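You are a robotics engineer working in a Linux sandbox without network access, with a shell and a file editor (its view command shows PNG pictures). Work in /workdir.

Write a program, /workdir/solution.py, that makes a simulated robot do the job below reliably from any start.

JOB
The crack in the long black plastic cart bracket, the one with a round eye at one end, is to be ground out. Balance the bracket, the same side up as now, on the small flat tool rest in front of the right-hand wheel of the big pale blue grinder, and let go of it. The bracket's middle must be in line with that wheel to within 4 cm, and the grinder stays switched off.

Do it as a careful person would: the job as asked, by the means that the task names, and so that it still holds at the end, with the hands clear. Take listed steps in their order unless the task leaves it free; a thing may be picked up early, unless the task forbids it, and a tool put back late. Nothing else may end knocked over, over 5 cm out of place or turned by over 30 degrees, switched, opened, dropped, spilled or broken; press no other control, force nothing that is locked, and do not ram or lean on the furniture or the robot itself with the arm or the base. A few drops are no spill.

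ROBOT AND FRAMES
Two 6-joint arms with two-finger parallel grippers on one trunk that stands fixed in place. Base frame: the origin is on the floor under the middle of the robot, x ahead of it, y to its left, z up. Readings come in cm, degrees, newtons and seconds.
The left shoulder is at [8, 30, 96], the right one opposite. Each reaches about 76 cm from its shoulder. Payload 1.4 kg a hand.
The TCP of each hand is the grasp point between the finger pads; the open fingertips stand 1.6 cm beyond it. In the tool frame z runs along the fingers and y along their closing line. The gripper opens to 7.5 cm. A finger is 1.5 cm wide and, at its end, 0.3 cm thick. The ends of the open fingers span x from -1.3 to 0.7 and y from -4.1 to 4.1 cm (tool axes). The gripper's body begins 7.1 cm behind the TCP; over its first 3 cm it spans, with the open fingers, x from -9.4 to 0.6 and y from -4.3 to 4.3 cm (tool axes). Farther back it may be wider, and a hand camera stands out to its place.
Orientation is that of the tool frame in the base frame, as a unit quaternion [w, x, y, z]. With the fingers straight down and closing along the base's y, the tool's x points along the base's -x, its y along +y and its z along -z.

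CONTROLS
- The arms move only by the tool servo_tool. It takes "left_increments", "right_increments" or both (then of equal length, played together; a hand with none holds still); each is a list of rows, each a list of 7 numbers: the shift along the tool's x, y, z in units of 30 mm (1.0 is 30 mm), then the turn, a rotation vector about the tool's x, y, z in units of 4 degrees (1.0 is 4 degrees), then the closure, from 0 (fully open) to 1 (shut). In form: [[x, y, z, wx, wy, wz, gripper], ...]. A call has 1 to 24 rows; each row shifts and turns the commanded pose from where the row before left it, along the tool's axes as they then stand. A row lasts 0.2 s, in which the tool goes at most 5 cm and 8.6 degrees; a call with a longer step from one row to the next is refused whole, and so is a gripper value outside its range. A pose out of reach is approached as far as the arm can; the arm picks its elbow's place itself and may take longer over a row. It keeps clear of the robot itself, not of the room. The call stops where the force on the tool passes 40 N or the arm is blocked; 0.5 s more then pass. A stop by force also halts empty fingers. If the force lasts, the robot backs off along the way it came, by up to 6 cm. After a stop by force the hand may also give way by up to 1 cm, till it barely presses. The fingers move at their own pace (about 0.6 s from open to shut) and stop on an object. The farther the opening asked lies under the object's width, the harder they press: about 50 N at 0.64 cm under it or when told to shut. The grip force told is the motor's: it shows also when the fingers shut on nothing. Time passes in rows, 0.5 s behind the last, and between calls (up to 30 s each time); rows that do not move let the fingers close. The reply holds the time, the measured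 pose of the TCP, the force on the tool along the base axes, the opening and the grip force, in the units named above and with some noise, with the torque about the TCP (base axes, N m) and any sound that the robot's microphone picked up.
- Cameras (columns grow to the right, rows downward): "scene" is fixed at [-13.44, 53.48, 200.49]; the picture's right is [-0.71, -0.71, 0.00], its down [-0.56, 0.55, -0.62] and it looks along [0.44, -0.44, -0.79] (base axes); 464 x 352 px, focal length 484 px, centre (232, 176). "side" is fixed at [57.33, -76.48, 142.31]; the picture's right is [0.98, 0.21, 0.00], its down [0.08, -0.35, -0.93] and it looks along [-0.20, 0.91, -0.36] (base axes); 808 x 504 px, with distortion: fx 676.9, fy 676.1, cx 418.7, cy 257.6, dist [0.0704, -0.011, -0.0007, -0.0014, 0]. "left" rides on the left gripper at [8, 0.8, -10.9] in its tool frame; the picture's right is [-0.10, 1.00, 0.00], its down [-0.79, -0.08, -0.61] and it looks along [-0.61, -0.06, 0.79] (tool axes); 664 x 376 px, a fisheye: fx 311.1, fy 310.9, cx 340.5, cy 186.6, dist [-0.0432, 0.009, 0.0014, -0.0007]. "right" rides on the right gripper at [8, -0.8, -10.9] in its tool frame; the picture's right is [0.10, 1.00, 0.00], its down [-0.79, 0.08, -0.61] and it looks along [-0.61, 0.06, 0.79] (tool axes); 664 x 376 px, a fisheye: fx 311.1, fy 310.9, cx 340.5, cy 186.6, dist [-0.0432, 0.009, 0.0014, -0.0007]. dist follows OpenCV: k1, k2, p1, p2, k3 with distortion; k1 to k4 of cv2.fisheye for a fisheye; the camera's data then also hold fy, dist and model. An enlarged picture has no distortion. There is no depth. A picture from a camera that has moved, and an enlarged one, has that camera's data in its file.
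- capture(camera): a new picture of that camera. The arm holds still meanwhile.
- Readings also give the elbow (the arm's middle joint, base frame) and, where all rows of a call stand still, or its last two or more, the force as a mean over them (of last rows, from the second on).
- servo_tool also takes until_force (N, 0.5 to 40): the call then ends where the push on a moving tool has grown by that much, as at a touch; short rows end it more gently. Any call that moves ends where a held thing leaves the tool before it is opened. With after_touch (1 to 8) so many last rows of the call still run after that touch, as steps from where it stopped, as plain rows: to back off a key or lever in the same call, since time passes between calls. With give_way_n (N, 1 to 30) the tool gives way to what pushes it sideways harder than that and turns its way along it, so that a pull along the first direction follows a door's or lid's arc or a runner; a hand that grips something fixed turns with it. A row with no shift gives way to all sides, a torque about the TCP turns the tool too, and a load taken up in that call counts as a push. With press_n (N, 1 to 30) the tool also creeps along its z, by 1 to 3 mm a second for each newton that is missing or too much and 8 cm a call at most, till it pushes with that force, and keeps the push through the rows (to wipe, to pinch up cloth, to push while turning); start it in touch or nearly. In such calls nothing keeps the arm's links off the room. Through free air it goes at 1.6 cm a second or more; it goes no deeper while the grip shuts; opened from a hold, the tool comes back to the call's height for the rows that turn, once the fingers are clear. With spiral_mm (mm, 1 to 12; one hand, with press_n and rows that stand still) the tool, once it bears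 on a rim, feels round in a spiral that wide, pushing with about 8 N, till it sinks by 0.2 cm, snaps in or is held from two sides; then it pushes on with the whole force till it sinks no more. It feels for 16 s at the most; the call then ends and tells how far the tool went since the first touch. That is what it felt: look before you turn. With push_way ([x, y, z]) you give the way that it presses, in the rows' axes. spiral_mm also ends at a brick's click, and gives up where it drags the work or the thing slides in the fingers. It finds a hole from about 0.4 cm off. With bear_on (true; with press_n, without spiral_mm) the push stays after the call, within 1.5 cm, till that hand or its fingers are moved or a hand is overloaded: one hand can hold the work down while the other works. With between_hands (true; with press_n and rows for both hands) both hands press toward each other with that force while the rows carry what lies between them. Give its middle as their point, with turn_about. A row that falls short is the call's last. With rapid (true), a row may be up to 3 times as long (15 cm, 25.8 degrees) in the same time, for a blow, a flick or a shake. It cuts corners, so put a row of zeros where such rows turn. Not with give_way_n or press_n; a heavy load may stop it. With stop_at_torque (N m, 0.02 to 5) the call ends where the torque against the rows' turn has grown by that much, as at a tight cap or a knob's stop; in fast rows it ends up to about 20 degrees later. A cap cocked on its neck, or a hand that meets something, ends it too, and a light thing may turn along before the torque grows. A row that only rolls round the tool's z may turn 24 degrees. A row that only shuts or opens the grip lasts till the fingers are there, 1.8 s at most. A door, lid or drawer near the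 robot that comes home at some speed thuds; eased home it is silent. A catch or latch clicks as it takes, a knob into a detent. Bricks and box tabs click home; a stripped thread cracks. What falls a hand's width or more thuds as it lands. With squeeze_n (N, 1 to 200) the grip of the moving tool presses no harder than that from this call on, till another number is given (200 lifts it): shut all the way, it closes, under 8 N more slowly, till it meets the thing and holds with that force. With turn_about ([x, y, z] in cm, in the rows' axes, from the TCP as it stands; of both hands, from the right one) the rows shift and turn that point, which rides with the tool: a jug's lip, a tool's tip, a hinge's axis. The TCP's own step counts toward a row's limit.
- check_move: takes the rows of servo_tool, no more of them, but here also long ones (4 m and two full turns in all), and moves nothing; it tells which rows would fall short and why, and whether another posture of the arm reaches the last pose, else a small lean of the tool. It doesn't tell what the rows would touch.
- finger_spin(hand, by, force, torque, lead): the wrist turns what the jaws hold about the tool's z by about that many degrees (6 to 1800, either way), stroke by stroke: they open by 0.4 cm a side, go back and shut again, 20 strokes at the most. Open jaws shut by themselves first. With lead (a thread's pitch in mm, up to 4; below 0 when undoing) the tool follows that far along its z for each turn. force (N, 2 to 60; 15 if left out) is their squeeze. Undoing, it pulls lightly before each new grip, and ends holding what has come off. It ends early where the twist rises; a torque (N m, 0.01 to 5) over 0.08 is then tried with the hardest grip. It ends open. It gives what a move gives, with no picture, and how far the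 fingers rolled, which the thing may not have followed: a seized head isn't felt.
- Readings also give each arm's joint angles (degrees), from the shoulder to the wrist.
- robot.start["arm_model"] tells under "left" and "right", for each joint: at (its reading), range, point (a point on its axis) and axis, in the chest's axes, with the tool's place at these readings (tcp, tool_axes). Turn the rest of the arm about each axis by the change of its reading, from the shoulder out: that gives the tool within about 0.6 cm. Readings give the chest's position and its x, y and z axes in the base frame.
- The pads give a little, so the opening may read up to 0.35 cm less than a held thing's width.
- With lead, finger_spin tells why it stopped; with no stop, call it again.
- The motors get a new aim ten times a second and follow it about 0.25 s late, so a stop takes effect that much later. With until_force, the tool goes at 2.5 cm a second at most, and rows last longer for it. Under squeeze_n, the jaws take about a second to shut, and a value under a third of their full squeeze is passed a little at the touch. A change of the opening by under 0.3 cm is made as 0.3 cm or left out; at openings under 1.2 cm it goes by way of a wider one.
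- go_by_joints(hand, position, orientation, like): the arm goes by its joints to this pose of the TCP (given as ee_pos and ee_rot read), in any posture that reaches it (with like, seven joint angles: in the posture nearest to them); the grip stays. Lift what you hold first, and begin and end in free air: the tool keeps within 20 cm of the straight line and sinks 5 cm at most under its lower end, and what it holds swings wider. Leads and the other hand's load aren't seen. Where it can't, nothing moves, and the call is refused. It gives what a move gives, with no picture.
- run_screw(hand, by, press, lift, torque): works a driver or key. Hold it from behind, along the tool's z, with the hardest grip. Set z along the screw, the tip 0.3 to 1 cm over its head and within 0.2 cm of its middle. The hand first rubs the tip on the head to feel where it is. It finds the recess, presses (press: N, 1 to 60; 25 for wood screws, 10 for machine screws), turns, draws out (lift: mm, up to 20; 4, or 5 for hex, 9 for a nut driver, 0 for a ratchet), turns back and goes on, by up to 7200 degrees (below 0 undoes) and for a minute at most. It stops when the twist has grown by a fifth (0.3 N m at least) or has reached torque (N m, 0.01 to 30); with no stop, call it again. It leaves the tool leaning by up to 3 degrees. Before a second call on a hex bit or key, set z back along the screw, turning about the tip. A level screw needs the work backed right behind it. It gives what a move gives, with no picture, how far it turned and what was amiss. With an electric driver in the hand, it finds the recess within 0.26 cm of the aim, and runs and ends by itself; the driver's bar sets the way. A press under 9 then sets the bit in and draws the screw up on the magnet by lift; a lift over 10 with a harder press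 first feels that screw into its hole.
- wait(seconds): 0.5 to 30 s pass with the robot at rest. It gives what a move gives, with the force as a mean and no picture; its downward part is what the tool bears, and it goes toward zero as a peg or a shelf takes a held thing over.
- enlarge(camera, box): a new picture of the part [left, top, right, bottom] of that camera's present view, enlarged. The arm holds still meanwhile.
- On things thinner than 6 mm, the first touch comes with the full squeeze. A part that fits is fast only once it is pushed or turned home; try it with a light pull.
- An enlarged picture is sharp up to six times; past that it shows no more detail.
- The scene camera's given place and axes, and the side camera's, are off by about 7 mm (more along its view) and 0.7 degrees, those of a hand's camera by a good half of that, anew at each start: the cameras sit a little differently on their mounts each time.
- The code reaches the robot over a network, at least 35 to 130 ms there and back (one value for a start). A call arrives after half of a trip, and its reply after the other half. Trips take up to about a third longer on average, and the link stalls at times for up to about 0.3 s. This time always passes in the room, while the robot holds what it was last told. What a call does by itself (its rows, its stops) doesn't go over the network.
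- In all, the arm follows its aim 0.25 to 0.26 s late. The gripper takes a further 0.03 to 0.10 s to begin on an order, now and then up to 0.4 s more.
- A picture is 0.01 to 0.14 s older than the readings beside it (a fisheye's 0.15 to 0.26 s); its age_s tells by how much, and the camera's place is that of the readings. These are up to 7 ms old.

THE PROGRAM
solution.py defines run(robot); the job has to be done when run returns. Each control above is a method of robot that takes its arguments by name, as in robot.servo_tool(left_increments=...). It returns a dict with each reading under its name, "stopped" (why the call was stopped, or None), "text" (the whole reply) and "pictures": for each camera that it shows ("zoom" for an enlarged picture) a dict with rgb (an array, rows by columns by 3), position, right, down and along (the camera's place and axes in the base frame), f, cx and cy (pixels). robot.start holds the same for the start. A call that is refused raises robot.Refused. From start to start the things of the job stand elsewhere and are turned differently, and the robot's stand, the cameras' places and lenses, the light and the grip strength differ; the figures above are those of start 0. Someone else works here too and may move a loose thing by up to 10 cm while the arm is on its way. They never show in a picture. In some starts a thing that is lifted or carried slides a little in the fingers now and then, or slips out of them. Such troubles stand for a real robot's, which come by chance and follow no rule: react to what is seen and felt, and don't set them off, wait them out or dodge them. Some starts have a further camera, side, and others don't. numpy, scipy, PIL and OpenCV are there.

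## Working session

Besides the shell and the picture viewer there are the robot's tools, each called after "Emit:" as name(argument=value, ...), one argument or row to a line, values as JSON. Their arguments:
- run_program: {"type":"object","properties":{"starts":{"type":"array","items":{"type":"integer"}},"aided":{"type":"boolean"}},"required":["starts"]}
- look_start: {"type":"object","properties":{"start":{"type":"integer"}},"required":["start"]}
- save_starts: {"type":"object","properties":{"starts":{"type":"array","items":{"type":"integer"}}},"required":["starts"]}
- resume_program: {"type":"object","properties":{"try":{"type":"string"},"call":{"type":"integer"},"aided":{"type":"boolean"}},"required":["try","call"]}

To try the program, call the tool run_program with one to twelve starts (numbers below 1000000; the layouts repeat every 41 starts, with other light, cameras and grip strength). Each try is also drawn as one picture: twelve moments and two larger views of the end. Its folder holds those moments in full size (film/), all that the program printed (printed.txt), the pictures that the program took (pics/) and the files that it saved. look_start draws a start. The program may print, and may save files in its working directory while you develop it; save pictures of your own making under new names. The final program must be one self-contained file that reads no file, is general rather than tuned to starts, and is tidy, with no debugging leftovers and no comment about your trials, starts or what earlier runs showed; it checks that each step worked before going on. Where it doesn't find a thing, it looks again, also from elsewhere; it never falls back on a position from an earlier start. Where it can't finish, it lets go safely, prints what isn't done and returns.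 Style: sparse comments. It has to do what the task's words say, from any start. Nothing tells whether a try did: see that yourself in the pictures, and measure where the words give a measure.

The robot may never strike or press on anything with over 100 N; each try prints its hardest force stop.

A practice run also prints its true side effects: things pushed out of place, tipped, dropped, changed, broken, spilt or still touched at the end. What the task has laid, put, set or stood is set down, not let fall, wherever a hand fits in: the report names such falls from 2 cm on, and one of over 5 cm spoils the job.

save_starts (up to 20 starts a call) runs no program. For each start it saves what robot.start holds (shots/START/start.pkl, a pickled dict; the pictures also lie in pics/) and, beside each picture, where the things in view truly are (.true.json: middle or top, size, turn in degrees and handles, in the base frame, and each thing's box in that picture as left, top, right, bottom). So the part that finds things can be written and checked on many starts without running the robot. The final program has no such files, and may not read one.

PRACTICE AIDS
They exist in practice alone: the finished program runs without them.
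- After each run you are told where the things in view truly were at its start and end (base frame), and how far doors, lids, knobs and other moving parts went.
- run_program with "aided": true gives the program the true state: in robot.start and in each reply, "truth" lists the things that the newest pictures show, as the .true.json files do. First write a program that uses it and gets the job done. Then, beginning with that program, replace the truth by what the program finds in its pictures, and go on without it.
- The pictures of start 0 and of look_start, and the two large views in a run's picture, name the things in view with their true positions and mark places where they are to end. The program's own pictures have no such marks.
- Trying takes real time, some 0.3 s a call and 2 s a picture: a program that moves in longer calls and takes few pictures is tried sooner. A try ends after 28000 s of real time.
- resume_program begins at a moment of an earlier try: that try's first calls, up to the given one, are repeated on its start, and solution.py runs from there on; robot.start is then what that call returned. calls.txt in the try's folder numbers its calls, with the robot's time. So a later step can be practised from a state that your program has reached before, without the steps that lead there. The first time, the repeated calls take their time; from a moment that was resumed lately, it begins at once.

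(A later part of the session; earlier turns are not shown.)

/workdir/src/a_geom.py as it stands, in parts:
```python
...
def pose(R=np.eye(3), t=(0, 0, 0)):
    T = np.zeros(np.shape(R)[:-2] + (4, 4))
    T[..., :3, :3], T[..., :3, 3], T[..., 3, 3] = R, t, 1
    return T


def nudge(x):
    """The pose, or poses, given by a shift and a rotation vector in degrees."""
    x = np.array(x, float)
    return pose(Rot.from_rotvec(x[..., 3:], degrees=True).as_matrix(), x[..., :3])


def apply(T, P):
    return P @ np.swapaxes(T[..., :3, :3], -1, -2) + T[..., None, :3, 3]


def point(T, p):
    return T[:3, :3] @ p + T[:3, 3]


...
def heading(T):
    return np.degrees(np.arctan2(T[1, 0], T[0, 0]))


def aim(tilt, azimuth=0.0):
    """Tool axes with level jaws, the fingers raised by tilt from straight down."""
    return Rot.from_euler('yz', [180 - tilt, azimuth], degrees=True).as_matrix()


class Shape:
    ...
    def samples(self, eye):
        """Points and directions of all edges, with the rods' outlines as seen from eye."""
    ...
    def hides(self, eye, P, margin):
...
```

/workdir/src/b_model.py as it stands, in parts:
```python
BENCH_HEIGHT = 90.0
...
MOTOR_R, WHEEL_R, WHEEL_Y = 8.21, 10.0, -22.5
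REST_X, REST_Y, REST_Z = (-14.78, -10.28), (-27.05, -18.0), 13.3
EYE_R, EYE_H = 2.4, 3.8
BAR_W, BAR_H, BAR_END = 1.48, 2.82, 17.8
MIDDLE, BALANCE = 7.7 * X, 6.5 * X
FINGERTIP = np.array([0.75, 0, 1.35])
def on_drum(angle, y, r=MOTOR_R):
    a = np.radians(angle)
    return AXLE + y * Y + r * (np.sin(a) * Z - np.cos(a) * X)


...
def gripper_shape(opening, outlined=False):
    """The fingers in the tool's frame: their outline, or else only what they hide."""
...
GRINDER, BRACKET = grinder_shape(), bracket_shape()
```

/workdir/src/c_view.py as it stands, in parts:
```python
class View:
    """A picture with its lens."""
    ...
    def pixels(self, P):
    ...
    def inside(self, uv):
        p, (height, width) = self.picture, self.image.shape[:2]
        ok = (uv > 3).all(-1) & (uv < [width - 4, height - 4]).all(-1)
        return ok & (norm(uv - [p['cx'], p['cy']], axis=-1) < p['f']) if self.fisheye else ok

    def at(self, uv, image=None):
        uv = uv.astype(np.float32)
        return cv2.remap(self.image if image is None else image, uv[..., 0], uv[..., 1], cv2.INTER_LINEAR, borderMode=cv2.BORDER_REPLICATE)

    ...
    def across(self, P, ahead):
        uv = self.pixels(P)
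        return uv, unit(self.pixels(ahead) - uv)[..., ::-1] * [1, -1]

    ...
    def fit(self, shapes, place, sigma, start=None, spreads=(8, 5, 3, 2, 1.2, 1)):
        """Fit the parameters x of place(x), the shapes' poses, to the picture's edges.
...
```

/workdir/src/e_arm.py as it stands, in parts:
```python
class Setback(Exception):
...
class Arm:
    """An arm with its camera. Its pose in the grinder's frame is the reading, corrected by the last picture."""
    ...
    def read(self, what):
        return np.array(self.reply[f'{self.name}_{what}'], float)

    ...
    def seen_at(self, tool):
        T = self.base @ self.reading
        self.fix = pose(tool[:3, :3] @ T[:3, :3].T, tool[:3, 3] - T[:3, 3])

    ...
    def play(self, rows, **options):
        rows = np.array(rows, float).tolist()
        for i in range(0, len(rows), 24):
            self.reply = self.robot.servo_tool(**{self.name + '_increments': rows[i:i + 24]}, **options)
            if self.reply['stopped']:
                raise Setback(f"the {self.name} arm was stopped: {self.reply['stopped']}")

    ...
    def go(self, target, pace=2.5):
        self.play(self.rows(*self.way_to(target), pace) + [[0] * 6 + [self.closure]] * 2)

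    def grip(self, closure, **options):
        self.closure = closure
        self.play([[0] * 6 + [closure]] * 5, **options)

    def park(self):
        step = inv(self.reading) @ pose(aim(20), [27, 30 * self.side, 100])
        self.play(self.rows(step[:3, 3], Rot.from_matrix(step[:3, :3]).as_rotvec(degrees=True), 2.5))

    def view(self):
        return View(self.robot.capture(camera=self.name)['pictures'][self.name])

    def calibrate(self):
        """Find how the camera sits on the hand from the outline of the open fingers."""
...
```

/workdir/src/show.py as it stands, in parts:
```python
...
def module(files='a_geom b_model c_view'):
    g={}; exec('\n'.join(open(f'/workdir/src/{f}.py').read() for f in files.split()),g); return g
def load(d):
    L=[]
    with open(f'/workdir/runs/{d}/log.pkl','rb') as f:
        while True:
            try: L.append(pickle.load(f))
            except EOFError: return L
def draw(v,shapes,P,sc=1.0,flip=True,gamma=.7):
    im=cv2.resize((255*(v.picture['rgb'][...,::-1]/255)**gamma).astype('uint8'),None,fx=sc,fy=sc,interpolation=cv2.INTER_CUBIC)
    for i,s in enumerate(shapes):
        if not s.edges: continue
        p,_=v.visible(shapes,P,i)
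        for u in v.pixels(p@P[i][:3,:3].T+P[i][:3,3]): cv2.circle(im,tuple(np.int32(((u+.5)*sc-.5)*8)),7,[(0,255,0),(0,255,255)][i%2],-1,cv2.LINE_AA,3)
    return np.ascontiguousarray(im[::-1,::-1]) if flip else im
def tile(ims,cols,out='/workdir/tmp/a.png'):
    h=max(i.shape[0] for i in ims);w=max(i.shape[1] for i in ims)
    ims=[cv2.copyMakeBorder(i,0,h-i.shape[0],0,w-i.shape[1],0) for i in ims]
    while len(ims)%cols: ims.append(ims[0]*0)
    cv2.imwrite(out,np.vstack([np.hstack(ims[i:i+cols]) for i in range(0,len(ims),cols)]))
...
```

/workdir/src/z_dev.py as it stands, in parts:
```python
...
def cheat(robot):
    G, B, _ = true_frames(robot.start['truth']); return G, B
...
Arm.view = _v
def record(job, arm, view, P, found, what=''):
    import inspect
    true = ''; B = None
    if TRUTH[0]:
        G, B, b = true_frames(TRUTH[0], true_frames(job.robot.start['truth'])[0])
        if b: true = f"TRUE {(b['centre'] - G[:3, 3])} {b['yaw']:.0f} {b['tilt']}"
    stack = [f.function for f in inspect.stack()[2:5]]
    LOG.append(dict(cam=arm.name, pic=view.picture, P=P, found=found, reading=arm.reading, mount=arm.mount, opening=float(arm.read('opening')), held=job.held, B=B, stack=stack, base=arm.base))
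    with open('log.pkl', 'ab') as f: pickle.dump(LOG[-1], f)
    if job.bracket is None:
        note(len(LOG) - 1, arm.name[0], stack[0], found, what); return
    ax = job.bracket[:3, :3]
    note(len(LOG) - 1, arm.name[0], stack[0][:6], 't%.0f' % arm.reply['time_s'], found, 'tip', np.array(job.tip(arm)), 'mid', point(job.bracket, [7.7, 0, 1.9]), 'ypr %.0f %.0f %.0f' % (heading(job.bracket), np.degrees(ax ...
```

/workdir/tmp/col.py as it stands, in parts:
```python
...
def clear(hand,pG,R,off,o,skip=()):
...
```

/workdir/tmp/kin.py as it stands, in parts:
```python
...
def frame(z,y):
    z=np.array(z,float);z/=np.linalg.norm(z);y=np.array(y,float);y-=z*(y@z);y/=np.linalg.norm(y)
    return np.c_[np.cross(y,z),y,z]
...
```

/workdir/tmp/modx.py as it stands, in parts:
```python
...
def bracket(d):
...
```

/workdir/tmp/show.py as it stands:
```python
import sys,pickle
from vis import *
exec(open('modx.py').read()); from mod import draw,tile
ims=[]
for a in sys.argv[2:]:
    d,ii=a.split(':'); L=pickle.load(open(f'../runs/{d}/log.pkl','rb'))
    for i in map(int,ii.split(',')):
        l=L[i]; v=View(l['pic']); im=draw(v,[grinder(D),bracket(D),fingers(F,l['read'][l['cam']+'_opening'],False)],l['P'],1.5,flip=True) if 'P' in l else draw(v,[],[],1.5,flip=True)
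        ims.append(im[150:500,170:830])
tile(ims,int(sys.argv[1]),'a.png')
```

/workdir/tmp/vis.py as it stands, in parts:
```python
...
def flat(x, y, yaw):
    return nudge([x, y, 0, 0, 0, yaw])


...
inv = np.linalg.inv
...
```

View /workdir/tmp/a.png

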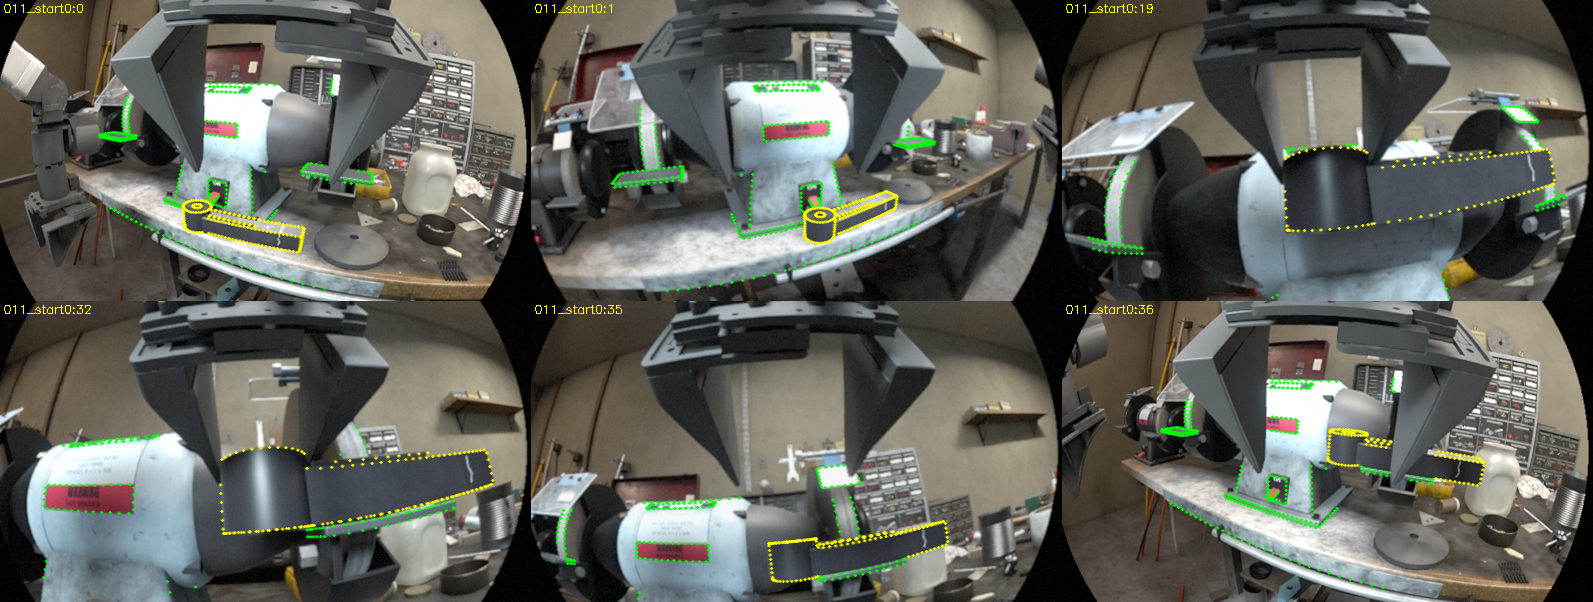

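View /workdir/runs/011_start9/film.png

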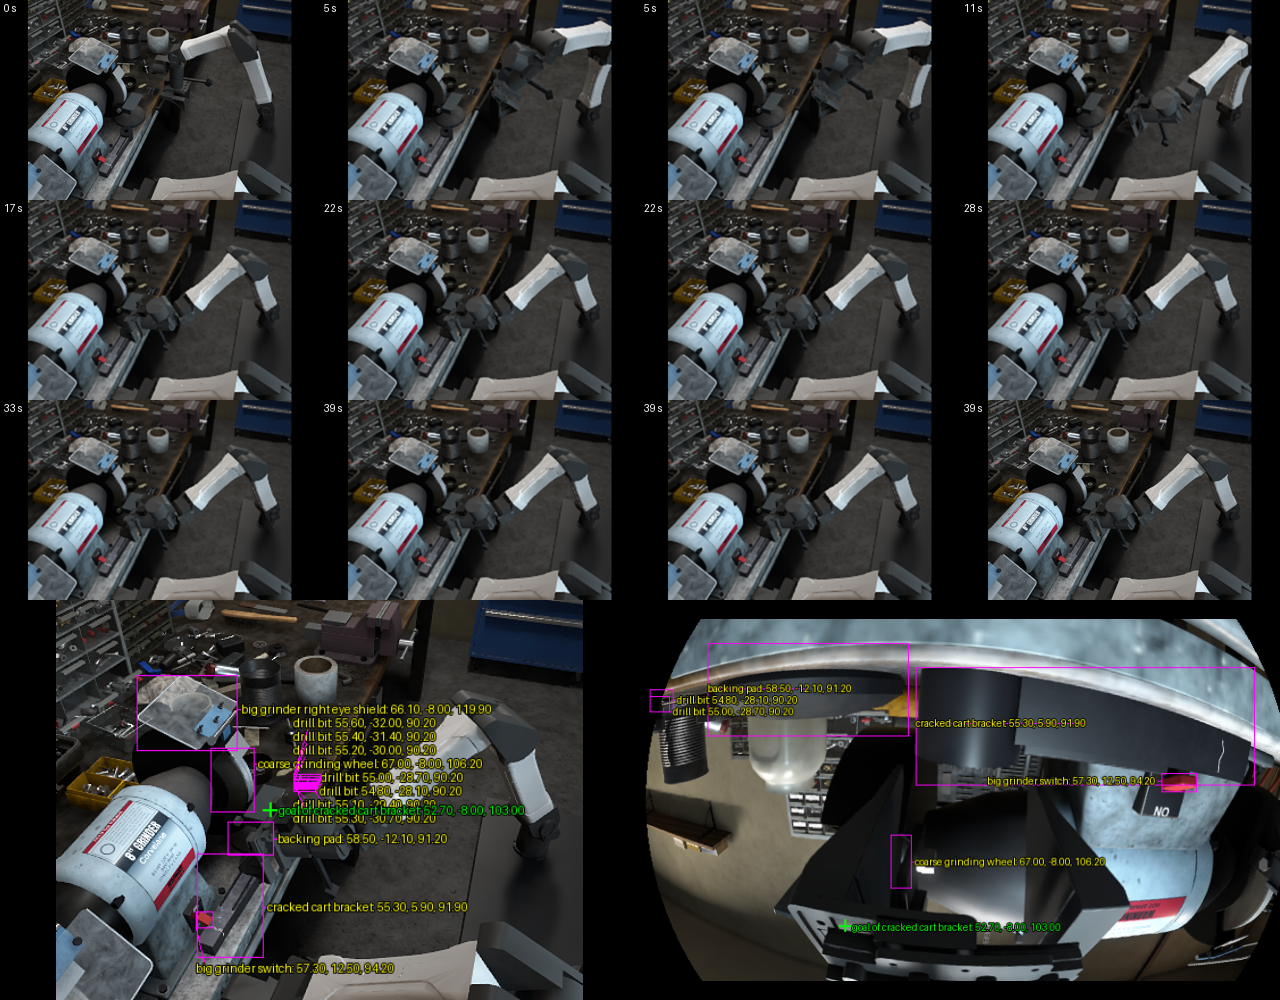

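```bash
cd /workdir/src; python3 - <<'E'
from show import *
np.set_printoptions(precision=2,suppress=True,linewidth=200)
g=module(); L=load('011_start9')
for i in (3,4,5,8,12,19):
    l=L[i]; T=np.linalg.inv(l['P'][0])@l['mount']
    print(i,l['reading'][:3,3],np.degrees(np.arccos(-l['reading'][2,2])).round(1),'G',T[:3,3],np.degrees(np.arccos(-T[2,2])).round(1),'rest corners in tool',g['apply'](np.linalg.inv(T),np.array([[-14.78,-18,13.3],[-14.78,-21,13.3]])).ravel())
l=L[8]; v=g['View'](l['pic']); im=draw(v,[],[],2,gamma=.45)[:450,400:1200]
import glob
a=cv2.imread('../runs/011_start9/film/11_39s.png'); print(a.shape)
a=(255*(a/255)**.5).astype('uint8')[100:260,130:330]
tile([im,cv2.resize(a,None,fx=3,fy=3,interpolation=cv2.INTER_CUBIC)],2)
E
```

```text
3 [52.08 -1.57 97.21] 70.9 G [-15.15 -15.97   6.68] 71.0 rest corners in tool [-6.42 -1.97 -1.75 -6.47 -4.97 -1.65]
4 [54.15 -1.58 96.15] 72.0 G [-13.59 -15.85   5.68] 72.7 rest corners in tool [-6.97 -2.27 -3.24 -7.03 -5.26 -3.01]
5 [54.5  -1.8  96.12] 71.8 G [-13.27 -16.12   5.62] 71.9 rest corners in tool [-6.86 -2.01 -3.7  -6.91 -5.01 -3.51]
8 [54.6  -1.75 96.07] 72.3 G [-13.24 -16.06   5.65] 72.9 rest corners in tool [-6.89 -2.04 -3.6  -6.95 -5.03 -3.41]
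12 [54.56 -1.77 95.97] 71.5 G [-13.39 -16.02   5.61] 72.2 rest corners in tool [-6.95 -2.06 -3.54 -7.02 -5.05 -3.34]
19 [54.68 -1.8  95.78] 71.5 G [-13.46 -15.98   5.62] 72.5 rest corners in tool [-6.98 -2.1  -3.4  -7.06 -5.09 -3.18]
(400, 640, 3)
```

View /workdir/tmp/a.png

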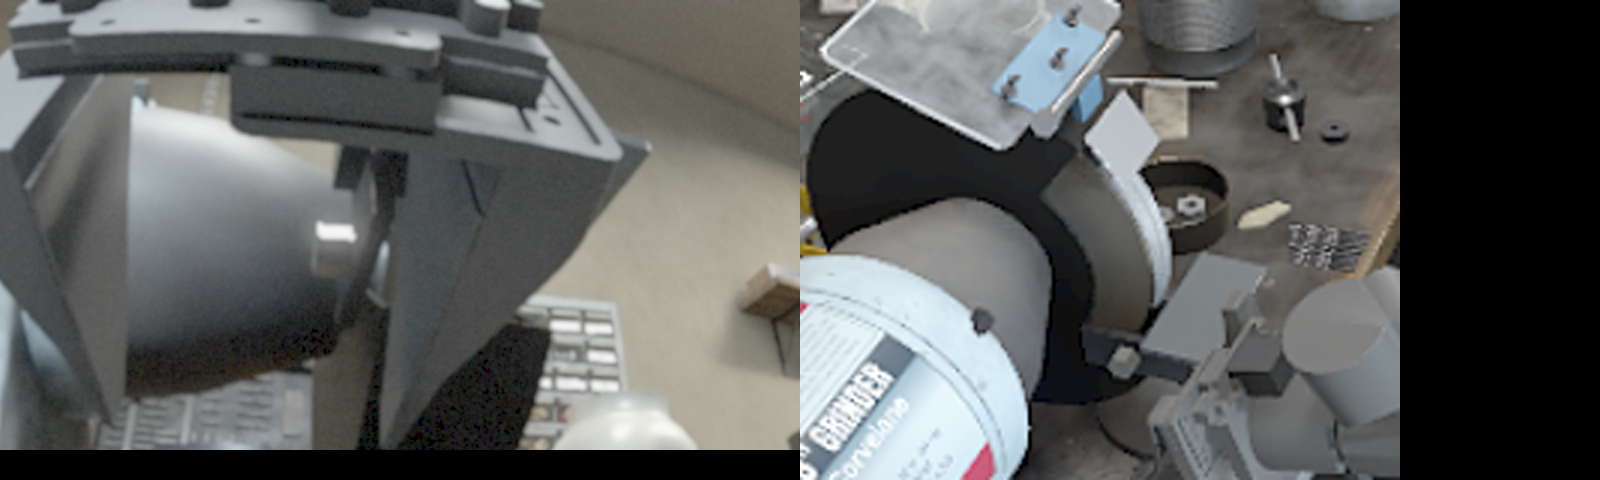

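```bash
cd /workdir/src; cat > d_search.py <<'E'

def explore(score, reach, first, keep=30):
    """The best distinct parameter sets within +-reach, by a random search that narrows down."""
    rng = np.random.default_rng(0)
    reach = np.array(reach, float)

    def ranked(x):
        value = np.concatenate([score(part) for part in np.array_split(x, len(x) // 2000 + 1)])
        order = np.argsort(-value)
        return x[order], value[order]

    x, value = ranked(rng.uniform(-1, 1, (first, len(reach))) * reach)
    x, value = x[:keep], value[:keep]
    for scatter in (0.12, 0.08, 0.05, 0.03, 0.02):
        trials = np.clip(x[:, None] + rng.normal(size=(keep, 60, len(reach))) * reach * scatter, -reach, reach)
        trials[:, 0] = x
        values = score(trials.reshape(-1, len(reach))).reshape(keep, 60)
        x, value = trials[np.arange(keep), values.argmax(1)], values.max(1)
    order = np.argsort(-value)
    return x[order], value[order]


def grinder_patches():
    """Points on the grinder with their log brightness and redness, relative to its pale blue paint."""
    def drum(angles, ys, r=MOTOR_R):
        return [on_drum(a, y, r) for a in angles for y in ys]

    pale = drum((15, 27, 40), np.linspace(-9, 9, 7)) + drum(np.linspace(-20, 100, 7), (-9.3, -7, 7, 9.3))
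    return (
        (pale, 0, 0, 2),
        (drum((-4, 1, 6), np.linspace(-4.8, 5.2, 7)), -0.65, 0.9, 2),
        (drum((0, 25, 50, 75), (-12.5, 12.5), 6.3) + drum((0, 25, 50, 75), (-17, 17), 5.3), -1.0, 0.08, 1),
        (drum((-5, 10, 25), (WHEEL_Y, -WHEEL_Y), WHEEL_R), 0, 0.08, 0.5),
        (drum((-65, -50, -35), (WHEEL_Y, -WHEEL_Y), 11.6), -1.3, 0.08, 0.5),
        ([[-7.5, y, z] for y in (-6, -5, 1.5, 4, 6) for z in (3.5, 6)], -0.15, 0, 0.5),
        ([[-8.6, y, z] for y in (-3.3, -0.7) for z in (5.5, 6.5)], -1.0, 0.08, 0.5),
        ([[-10.4, y, 4.2] for y in (-2.3, -1.7)], -0.1, 0.9, 0.3),
    )


def grinder_likeness(view, poses):
    """How well the picture's colours match the grinder at each of these poses in the camera's frame."""
    colour = np.dstack([view.image.mean(2), view.image[..., 0] - view.image[..., 1]])
    total, paint = 0, None
    for points, brightness, redness, weight in PATCHES:
        uv = view.pixels(apply(poses, np.array(points, float)))
        seen = view.at(uv, colour)
        if paint is None:
            paint = np.median(seen, 1, keepdims=True)
        miss = (seen - paint - [brightness, redness]) / [0.45, 0.06 + 0.4 * redness]
        total = total + weight * (np.exp(-0.5 * (miss ** 2).sum(-1)) * view.inside(uv)).mean(1)
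    return total / sum(p[3] for p in PATCHES)


PATCHES = grinder_patches()

E
cat > t1.py <<'E'
from show import *
import json,glob,time
np.set_printoptions(precision=1,suppress=True,linewidth=200)
globals().update(module('a_geom b_model c_view d_search'))
def trueG(s):
    T={}
    for f in glob.glob(f'/workdir/shots/{s}/pics/*.true.json'):
        for t in json.load(open(f))['things']: T[t['name']]=t
    off=np.array(T['backing pad']['centre'])-[58.5,-12.1,91.2] if 'backing pad' in T else np.array(T['big grinder switch']['pivot'])-[58.4,12.5,94.7]
    return pose(t=off+[67,14.5,90])
if __name__=='__main__':
  for s in range(int(sys.argv[1]),int(sys.argv[2])):
    d=pickle.load(open(f'/workdir/shots/{s}/start.pkl','rb')); v=View(d['pictures']['scene']); G=trueG(s); t=time.time()
    place=lambda x: nudge(np.c_[x[:,:3]+[70,0,90],0*x[:,:2],x[:,3]])
    x,val=explore(lambda x:grinder_likeness(v,inv(v.pose)@place(x)),[25,45,1.5,25],40000)
    far=np.linalg.norm(x[:,:2]-x[0,:2],axis=1)>8
    print(s,(place(x[:1])[0]-G)[:3,3],'yaw %.0f'%x[0,3],'val %.2f'%val[0],'second %.2f'%(val[far].max() if far.any() else 0),'t%.1f'%(time.time()-t))
E
export OMP_NUM_THREADS=1; python3 t1.py 0 30 > /tmp/o1 & python3 t1.py 30 60 > /tmp/o2; wait; paste /tmp/o1 /tmp/o2 | column -t -s $'\t'
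```

```text
bash: column: command not found
```

```bash
paste /tmp/o1 /tmp/o2
```

```text
0 [ 0.6 -1.  -1.1] yaw 1 val 0.69 second 0.00 t0.7	30 [ 1.9 -0.3 -0.8] yaw 1 val 0.68 second 0.00 t0.7
1 [-0.1 -0.5 -1.4] yaw 0 val 0.54 second 0.00 t0.7	31 [ 2.2  1.8 -1.3] yaw -0 val 0.51 second 0.41 t0.7
2 [ 1.9  1.4 -1.4] yaw 0 val 0.60 second 0.00 t0.7	32 [-0.8  1.9 -0.2] yaw -2 val 0.56 second 0.00 t0.7
3 [-1.2 -1.5 -1.3] yaw -1 val 0.58 second 0.00 t0.7	33 [ 1.3 -2.2 -0.7] yaw -1 val 0.71 second 0.00 t0.7
4 [ 2.2  0.8 -1.4] yaw -1 val 0.62 second 0.00 t0.7	34 [ 2.6  0.6 -0.4] yaw 1 val 0.65 second 0.00 t0.7
5 [ 3.2  2.2 -1.2] yaw 2 val 0.66 second 0.00 t0.7	35 [ 2.   3.1 -0.9] yaw 1 val 0.68 second 0.00 t0.7
6 [-0.4 -0.4 -0.9] yaw -1 val 0.59 second 0.00 t0.7	36 [-0.9  2.   1.3] yaw 5 val 0.60 second 0.00 t0.7
7 [ 3.3  4.  -1.2] yaw 1 val 0.49 second 0.41 t0.7	37 [ 2.5 -1.2 -1.5] yaw 1 val 0.72 second 0.00 t0.7
8 [ 4.3 -0.3 -1.5] yaw -1 val 0.68 second 0.00 t0.7	38 [ 2.9  0.6 -0.7] yaw 1 val 0.56 second 0.00 t0.7
9 [ 0.6 -2.5 -1.3] yaw -0 val 0.66 second 0.00 t0.7	39 [ 1.2 -0.1 -1. ] yaw 0 val 0.58 second 0.00 t0.6
10 [ 1.   2.5 -1.1] yaw -1 val 0.53 second 0.00 t0.6	40 [ 2.2  0.3 -0.8] yaw -2 val 0.60 second 0.00 t0.6
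11 [ 1.9  0.6 -1.5] yaw -1 val 0.51 second 0.00 t0.7	41 [ 0.8 -1.7 -0.5] yaw -1 val 0.59 second 0.00 t0.6
12 [ 1.6 -1.7 -0.9] yaw 0 val 0.69 second 0.00 t0.7	42 [ 2.4  1.6 -1.5] yaw 0 val 0.58 second 0.00 t0.6
13 [ 0.5  1.3 -1.4] yaw 0 val 0.68 second 0.00 t0.6	43 [ 2.5  2.6 -1.3] yaw 3 val 0.55 second 0.00 t0.6
14 [1.1 1.6 1.1] yaw -0 val 0.57 second 0.00 t0.6	44 [ 1.2 -1.2 -0.8] yaw 4 val 0.51 second 0.42 t0.6
15 [-0.1 -0.7 -0.2] yaw 2 val 0.68 second 0.00 t0.7	45 [ 0.2 -0.2 -0.8] yaw -2 val 0.66 second 0.00 t0.6
16 [ 0.3  1.6 -1.4] yaw -3 val 0.52 second 0.39 t0.7	46 [ 1.2  1.3 -0.9] yaw -1 val 0.55 second 0.00 t0.6
17 [ 1.4  2.6 -1.1] yaw -0 val 0.64 second 0.00 t0.7	47 [-0.1  0.8 -0.7] yaw 0 val 0.68 second 0.00 t0.7
18 [ 3.   2.1 -1.5] yaw -0 val 0.53 second 0.00 t0.6	48 [-0.7  0.9 -0.8] yaw -2 val 0.55 second 0.42 t0.6
19 [ 1.2 -0.2 -1.5] yaw -0 val 0.69 second 0.00 t0.7	49 [-0.2 -1.8 -1.1] yaw -1 val 0.61 second 0.00 t0.7
20 [-16.9 -15.9  -0.9] yaw -10 val 0.43 second 0.43 t0.7	50 [ 0.3  0.3 -0.6] yaw 5 val 0.54 second 0.00 t0.7
21 [ 1.2 -2.5 -0.1] yaw -4 val 0.52 second 0.00 t0.7	51 [ 1.7  1.  -1.3] yaw 1 val 0.55 second 0.00 t0.7
22 [ 2.6  0.8 -0.7] yaw -1 val 0.57 second 0.00 t0.7	52 [-1.7 -3.  -0.3] yaw -3 val 0.64 second 0.00 t0.7
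23 [2.  2.2 0.2] yaw 1 val 0.58 second 0.00 t0.6	53 [ 2.8 -0.6 -0.8] yaw -3 val 0.53 second 0.00 t0.7
24 [-0.3  3.2  0.1] yaw 2 val 0.70 second 0.00 t0.7	54 [-0.3 -1.2 -1.3] yaw -1 val 0.71 second 0.00 t0.7
25 [ 2.7 -2.5 -1.2] yaw -0 val 0.58 second 0.00 t0.6	55 [ 2.3  1.9 -0.9] yaw -0 val 0.55 second 0.00 t0.6
26 [ 1.   4.4 -1.4] yaw 1 val 0.54 second 0.00 t0.7	56 [ 0.8  3.6 -0.9] yaw 1 val 0.54 second 0.00 t0.6
27 [ 0.5 -2.1 -1.4] yaw -3 val 0.53 second 0.00 t0.6	57 [ 0.   1.4 -1.3] yaw -1 val 0.54 second 0.40 t0.6
28 [-0.5 -1.5 -1.4] yaw -1 val 0.53 second 0.44 t0.7	58 [ 2.   0.  -0.9] yaw -3 val 0.58 second 0.00 t0.6
29 [-0.7  2.3  0.5] yaw 1 val 0.57 second 0.00 t0.6	59 [ 1.2 -1.3 -1. ] yaw 1 val 0.54 second 0.44 t0.6
```

```bash
cd /workdir/src; python3 - <<'E'
s=open('d_search.py').read()
s=s.replace('''    total, paint = 0, None
''','''    total, paint = 1, None
''').replace('''        total = total + weight * (np.exp(-0.5 * (miss ** 2).sum(-1)) * view.inside(uv)).mean(1)
    return total / sum(p[3] for p in PATCHES)
''','''        total = total * (0.1 + (np.exp(-0.5 * (miss ** 2).sum(-1)) * view.inside(uv)).mean(1)) ** weight
    return total


def bracket_likeness(view, poses, outline, paint):
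    """How well an outline of edges with an even, dark inside matches the picture at each of these poses."""
    P, along = outline
    uv, normal = view.across(apply(poses, P), apply(poses, P + 0.05 * along))
    step = normal * 0.3 * view.picture['f'] / norm(poses[:, :3, 3], axis=1)[:, None, None]
    contrast = np.abs(view.at(uv + step) - view.at(uv - step)).mean(-1)
    edges = (contrast / (contrast + 0.2) * view.inside(uv)).mean(1)
    core = view.at(view.pixels(apply(poses, CORE))).mean(-1)
    shade = np.median(core, 1, keepdims=True)
    even = np.exp(-0.5 * ((core - shade) / 0.3) ** 2).mean(1)
    return edges * even * np.clip((paint - shade[:, 0]) / 0.5, 0.1, 1)


def find_grinder(view, hand):
    """The grinder's pose in the camera's frame, searched for all over the bench's height, or None."""
    def places(x):
        standing = nudge(np.c_[x[:, :3] + [70, 0, BENCH_HEIGHT], 0 * x[:, :2], x[:, 3]])
        return nudge(np.c_[0 * x[:, :3], x[:, 4], 0 * x[:, 4], x[:, 5]]) @ inv(view.pose) @ standing

    best, share = None, GRINDER_FOUND
    for G in places(explore(lambda x: grinder_likeness(view, places(x)), [25, 45, 2, 25, 5, 5], 40000)[0][:8]):
        def place(x):
            return G @ nudge(x), hand[1]

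        x, (found,) = view.fit([GRINDER, hand[0]], place, [2] * 3 + [4] * 3, spreads=(10, 8, 6, 5, 4, 3, 2, 1.2, 1))
        DEBUG.append(found)
        if found > share:
            best, share = place(x)[0], found
    return best


def find_bracket(view, G, hand):
    """The bracket's pose in the grinder's frame, lying on the bench or on the rest, and the share of it found."""
    paint = np.percentile(view.at(view.pixels(apply(G, np.array([PATCHES[0][0]])))).mean(-1), 75)
    eye = inv(G)[:3, 3]
    candidates = []
    for centre, reach in (([-11, 0, 0], [6, 30, 35]), ([-13, WHEEL_Y, REST_Z], [3, 7, 25])):
        for turn in (-90, 90):
            def places(x):
                return nudge(np.c_[x[:, :2], 0 * x, turn + x[:, 2]] + [*centre, 0, 0, 0]) @ pose(t=-MIDDLE)

            facing = inv(nudge([centre[0], eye[1], centre[2], 0, 0, turn]) @ pose(t=-MIDDLE))
            P, along = BRACKET.samples(point(facing, eye))
            shown = ~BRACKET.hides(point(facing, eye), P, -0.03)
            x, value = explore(lambda x: bracket_likeness(view, G @ places(x), (P[shown], along[shown]), paint), reach, 20 * np.prod(reach) // 15 + 500, 10)
            candidates += zip(value[:2], places(x[:2]))
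    best, share = None, 0
    for value, B in candidates:
        def place(x):
            return G @ B @ nudge([x[0], x[1], 0, 0, 0, x[2]]), G, hand[1]

        x, found = view.fit([BRACKET, GRINDER, hand[0]], place, [1, 1, 4], spreads=(4, 3, 2, 1.2, 1))
        DEBUG.append((value, found[0]))
        if found[0] * value > share:
            best, share = inv(G) @ place(x)[0], found[0] * value
    return best, share
''').replace("PATCHES = grinder_patches()","""PATCHES = grinder_patches()
CORE = np.array([[x, 0, 1.0] for x in np.linspace(-1.6, 17, 24)])
GRINDER_FOUND = 0.55
DEBUG = []""")
open('d_search.py','w').write(s)
E
cat > t2.py <<'E'
from show import *
import time
np.set_printoptions(precision=2,suppress=True,linewidth=220)
globals().update(module('a_geom b_model c_view d_search'))
for a in sys.argv[1:]:
    d,ii=a.split(':'); L=load(d)
    for i in map(int,ii.split(',')):
        l=L[i]; v=View(l['pic']); hand=(gripper_shape(l['opening']),l['mount']); t=time.time(); DEBUG.clear()
        G=find_grinder(v,hand); e=None if G is None else (inv(l['P'][0])@G)[:3,3]
        s='%s:%d G %s %s'%(d,i,e,np.array(DEBUG)); DEBUG.clear()
        B,q=find_bracket(v,l['P'][0],hand)
        print(s,'\n    B',(B-inv(l['P'][0])@l['P'][1])[:3,3],'%.2f'%q,' '.join('%.2f/%.2f'%x for x in DEBUG),'t%.0f'%(time.time()-t))
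E
python3 t2.py 011_start0:0,1,2,3,4,10,35,36 011_start9:0,1,2,3
```

```text
011_start0:0 G [-0.04  0.01 -0.02] [0.6  0.59 0.6  0.6  0.6  0.74 0.57 0.6 ] 
    B [ 0.05 -0.   -0.  ] 0.56 0.68/0.82 0.68/0.82 0.57/0.59 0.57/0.59 0.33/0.46 0.33/0.46 0.37/0.53 0.37/0.53 t2
011_start0:1 G [-0.02 -0.   -0.  ] [0.73 0.61 0.73 0.57 0.58 0.73 0.73 0.73] 
    B [ 0.02  0.03 -0.  ] 0.44 0.58/0.76 0.58/0.76 0.52/0.57 0.52/0.58 0.43/0.50 0.43/0.49 0.42/0.59 0.42/0.58 t2
011_start0:2 G [ 0.01 -0.    0.01] [0.51 0.68 0.5  0.67 0.68 0.67 0.57 0.68] 
    B [-3.2  -8.13 -0.  ] 0.26 0.48/0.54 0.48/0.53 0.47/0.54 0.46/0.54 0.38/0.42 0.38/0.42 0.30/0.37 0.30/0.38 t2
011_start0:3 G None [0.42 0.41 0.42 0.41 0.39 0.45 0.42 0.4 ] 
    B [-0.04  0.03 -0.  ] 0.51 0.68/0.76 0.67/0.76 0.59/0.57 0.59/0.56 0.43/0.44 0.43/0.44 0.34/0.34 0.33/0.36 t2
011_start0:4 G None [0.36 0.4  0.37 0.45 0.46 0.46 0.44 0.36] 
    B [-0.06  0.06 -0.  ] 0.53 0.70/0.75 0.70/0.75 0.63/0.48 0.62/0.57 0.42/0.36 0.41/0.41 0.37/0.15 0.37/0.19 t2
011_start0:10 G None [0.34 0.33 0.35 0.39 0.33 0.37 0.34 0.39] 
    B [ 6.18 19.33 -0.  ] 0.47 0.65/0.65 0.65/0.68 0.66/0.70 0.66/0.71 0.32/0.15 0.32/0.03 0.29/0.29 0.28/0.58 t2
011_start0:35 G None [0.38 0.38 0.39 0.4  0.4  0.41 0.34 0.41] 
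    B [ -0.29 -19.57  -0.  ] 0.41 0.02/0.36 0.02/0.36 0.08/0.59 0.08/0.60 0.61/0.60 0.61/0.60 0.54/0.75 0.54/0.75 t2
011_start0:36 G [-0.06 -0.06 -0.01] [0.73 0.6  0.6  0.73 0.6  0.6  0.61 0.6 ] 
    B [ 0.12 -0.05 -0.  ] 0.28 0.44/0.56 0.44/0.56 0.42/0.52 0.42/0.54 0.39/0.71 0.39/0.71 0.41/0.55 0.41/0.55 t2
011_start9:0 G [-0.04 -0.01 -0.01] [0.49 0.44 0.36 0.46 0.41 0.52 0.49 0.71] 
    B [ 0.08  0.   -0.  ] 0.45 0.52/0.60 0.52/0.60 0.60/0.76 0.60/0.76 0.34/0.43 0.34/0.43 0.36/0.45 0.35/0.43 t2
011_start9:1 G [2.27 0.89 0.78] [0.52 0.55 0.52 0.55 0.54 0.54 0.52 0.55] 
    B [-4.1   6.49 -0.  ] 0.25 0.43/0.52 0.43/0.51 0.47/0.53 0.47/0.53 0.45/0.41 0.45/0.41 0.42/0.51 0.42/0.51 t2
011_start9:2 G None [0.4  0.42 0.52 0.51 0.39 0.46 0.47 0.44] 
    B [-0.05 -0.06 -0.  ] 0.52 0.58/0.55 0.58/0.54 0.71/0.72 0.71/0.73 0.24/0.28 0.24/0.29 0.24/0.28 0.24/0.30 t2
011_start9:3 G None [0.36 0.36 0.42 0.34 0.36 0.4  0.41 0.4 ] 
    B [ 0.02 -0.02 -0.  ] 0.47 0.58/0.55 0.58/0.54 0.70/0.67 0.69/0.67 0.37/0.38 0.37/0.39 0.37/0.00 0.37/0.00 t2
```

```bash
cd /workdir/src; cat > f_job.py <<'E'

STEEP, FLAT = 73, 88
LANE, SPOT = -13.5, -12.9
ASTRIDE = 0.15
LOOKOUTS = (([29, 18, 110], 15), ([29, 26, 110], -10), ([27, 12, 114], 35))


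class Job:
    def __init__(self, robot):
        self.robot = robot
        self.left, self.right = Arm(robot, 'left'), Arm(robot, 'right')
        self.bracket = None
        self.held = None

    def look(self, arm, tries=1):
        view = arm.view()
        shapes = [GRINDER, BRACKET, gripper_shape(arm.read('opening'))]
        grinder = arm.mount @ inv(arm.tool)

        def place(x):
            G = nudge(x[:6]) @ grinder
            if self.held is None:
                return G, G @ self.bracket @ nudge([x[6], x[7], 0, 0, 0, x[8]]), arm.mount
            return G, arm.mount @ self.held @ nudge(x[6:]), arm.mount

        sigma = np.array([0.5] * 3 + [1.5] * 3 + ([0.1, 0.1, 0.5] if self.held is None else [0.1] * 3 + [1] * 3))
        rng = np.random.default_rng(0)
        fits = [view.fit(shapes, place, sigma, spreads=(4, 3, 2, 1.2, 1))]
        fits += [view.fit(shapes, place, sigma, rng.normal(size=len(sigma)) * sigma) for _ in range(tries)]
        x, found = max(fits, key=lambda f: 2 * f[1][0] + f[1][1])
        G, B, _ = place(x)
        arm.seen_at(inv(G) @ arm.mount)
        self.bracket = inv(G) @ B
        if self.held is not None:
            self.held = inv(arm.mount) @ B
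        record(self, arm, view, place(x), found, x=x)

    def locate(self, arm):
        arm.park()
        for (x, y, z), azimuth in LOOKOUTS[:1]:
            arm.reach(pose(aim(47, -azimuth * arm.side), [x, y * arm.side, z]))
            if arm.mount is None:
                arm.calibrate()
            self.look(arm, 25)

    def survey(self, arm):
        if arm.mount is None:
            self.locate(arm)
        arm.go(pose(aim(45, -20 * arm.side), [-33, -5 + 15 * arm.side, 19]))
        self.look(arm, 8)

    def pinch_pose(self, tilt, beyond, height):
        """The hand astride the eye, its fingertips this far beyond the eye's middle and above its foot."""
        across = nudge([*self.bracket[:3, 3], 0, 0, (heading(self.bracket) + 180) % 180 - 90])
        return across @ pose(aim(tilt), [beyond, 0, height]) @ pose(t=-FINGERTIP)

    def tip(self, arm):
        """Where the fingertips are from the eye: along the bracket, beyond its middle line, above its foot."""
        along, across, height = point(inv(self.bracket) @ arm.tool, FINGERTIP)
        return along, -across * self.way, height

    @property
    def way(self):
        """+1 if the tail points left, -1 if it points right."""
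        return np.sign(self.bracket[1, 0])

    def grasp(self, arm, tilt):
        arm.grip(ASTRIDE)
        for step_tilt, beyond, height in ((55, -12, 10), (tilt, -6, 7), (tilt, -2, 5.5)):
            arm.go(self.pinch_pose(step_tilt, beyond, height))
            self.look(arm, 4)

        # The inner fingertip dips between the ribs, or lies on them when the hand is flat.
        floor, depth, limit = (BAR_H, 0.2, 0.6) if tilt == STEEP else (3.15, 0.45, 1.0)
        arm.go(self.pinch_pose(tilt, depth - 0.1, 4.4), 1)
        self.look(arm)
        touches, unanswered = 0, 0.0
        for _ in range(20):
            along, beyond, height = self.tip(arm)
            lined_up = abs(along) < 0.5 and depth - 0.25 < beyond < limit
            touches = touches + 1 if lined_up and height < floor + 0.15 else 0
            if touches == 3 or touches and height < floor - 0.1:
                break
            if unanswered > 2:
                raise Setback('something is in the way of the hand')
            wanted = height - 0.35 if lined_up or height > 3.7 and abs(along) < 0.5 else max(height, 3.3)
            arm.go(self.pinch_pose(tilt, depth, wanted), 0.5)
            self.look(arm)
            unanswered += self.tip(arm)[2] - wanted
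        else:
            raise Setback('the fingers did not get down beside the eye')
        arm.grip(1, squeeze_n=15)
        arm.grip(1, squeeze_n=200)
        self.look(arm)
        if abs(arm.read('opening') - 2 * EYE_R) > 0.5:
            raise Setback('the fingers missed the eye')
        self.held = inv(arm.tool) @ self.bracket

    def bring(self, arm, x, y, z, near, pace=1.0, tries=4):
        goal = nudge([x, y, z, 0, 0, 90 * self.way])
        for _ in range(tries):
            arm.go(goal @ inv(self.held), pace)
            if arm.read('opening') < 4:
                raise Setback('the bracket slipped out of the fingers')
            self.look(arm, 3)
            if np.abs(self.bracket - goal)[:3, 3].max() < near:
                return

    def set_down(self, arm, x, y, surface):
        near = 0
        for _ in range(12):
            gap = point(self.bracket, BALANCE)[2] - surface
            near += gap < 0.4
            if gap < 0.12 or near == 3:
                break
            self.bring(arm, x, y, self.bracket[2, 3] - np.clip(gap / 2, 0.35, 2), 0, 0.5, 1)
        for closure in (0.4, 0.33, 0.25, ASTRIDE):
            arm.grip(closure)
        self.held = None
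        self.bracket = nudge([*self.bracket[:2, 3], surface, 0, 0, heading(self.bracket)])
        self.look(arm)
        self.withdraw(arm)

    def withdraw(self, arm):
        arm.grip(ASTRIDE)
        for shift in ([-0.5, 0, 3.5], [-13, 0, 1]):
            arm.go(pose(t=shift) @ arm.tool, 1)
            self.look(arm, 3)
        arm.grip(0)

    def carry(self, arm, to_rest):
        x, y, z = self.bracket[:3, 3]
        self.bring(arm, min(x, LANE), y, 0.5, 0.5, 0.5)
        y = -10.5 if self.way > 0 else 2.5
        if not to_rest:
            self.bring(arm, SPOT, y, 0.5, 0.8)
            return self.set_down(arm, SPOT, y, 0)
        self.bring(arm, LANE, y, 1.5, 0.7)
        self.bring(arm, LANE, y, REST_Z + 2, 0.6)
        y = WHEEL_Y - 7.1 * self.way
        self.bring(arm, LANE, y, REST_Z + 2, 1.0)
        self.bring(arm, SPOT, y, REST_Z + 1.2, 0.5, 0.5, 2)
        self.set_down(arm, SPOT, y, REST_Z)


def run(robot):
    job = Job(robot)
    G, job.bracket = cheat(robot)
    for arm in (job.left, job.right):
        arm.base = inv(G)
    job.survey(job.right)
    arm = job.right if job.way > 0 else job.left
    if arm is job.left:
        job.right.park()
        job.survey(arm)
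    try:
        if abs(job.bracket[1, 3]) > 12:
            job.grasp(arm, FLAT)
            job.carry(arm, False)
            job.survey(arm)
        job.grasp(arm, STEEP)
        job.carry(arm, True)
    except Setback as e:
        print(e)
        job.held = None
        arm.reply = robot.wait(seconds=1)
        job.look(arm)
        return
    if arm is job.left:
        arm.park()
    job.survey(job.right)
E
python3 - <<'E'
s=open('e_arm.py').read()
a=s.index('    def park(self):'); b=s.index('    def view(self):')
s=s[:a]+'''    def reach(self, target):
        """Go to a pose near the body, given in the base frame."""
        step = inv(self.reading) @ target
        rows = self.rows(step[:3, 3], Rot.from_matrix(step[:3, :3]).as_rotvec(degrees=True), 2.5)
        self.play(rows + [[0] * 6 + [self.closure]] * 2)

    def park(self):
        self.reach(pose(aim(30), [27, 32 * self.side, 102]))

'''+s[b:]
open('e_arm.py','w').write(s)
s=open('z_dev.py').read()
s=s.replace("found, what=''):","found, what='', x=None):").replace("base=arm.base))","base=arm.base, x=x))").replace("true, what)","true, what, '' if x is None else 'dx%.1f/%.1f' % (norm(x[:3]), norm(x[3:6])))")
s=s.replace("found, 'tip'","np.array(found), 'tip'")
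open('z_dev.py','w').write(s)
E
cat > mk.sh <<'E'
cd /workdir/src; cat a_geom.py b_model.py c_view.py d_search.py e_arm.py f_job.py z_dev.py > ../solution.py
E
sh mk.sh; python3 -c "exec(open('../solution.py').read())"
```

```text
(no output)
```

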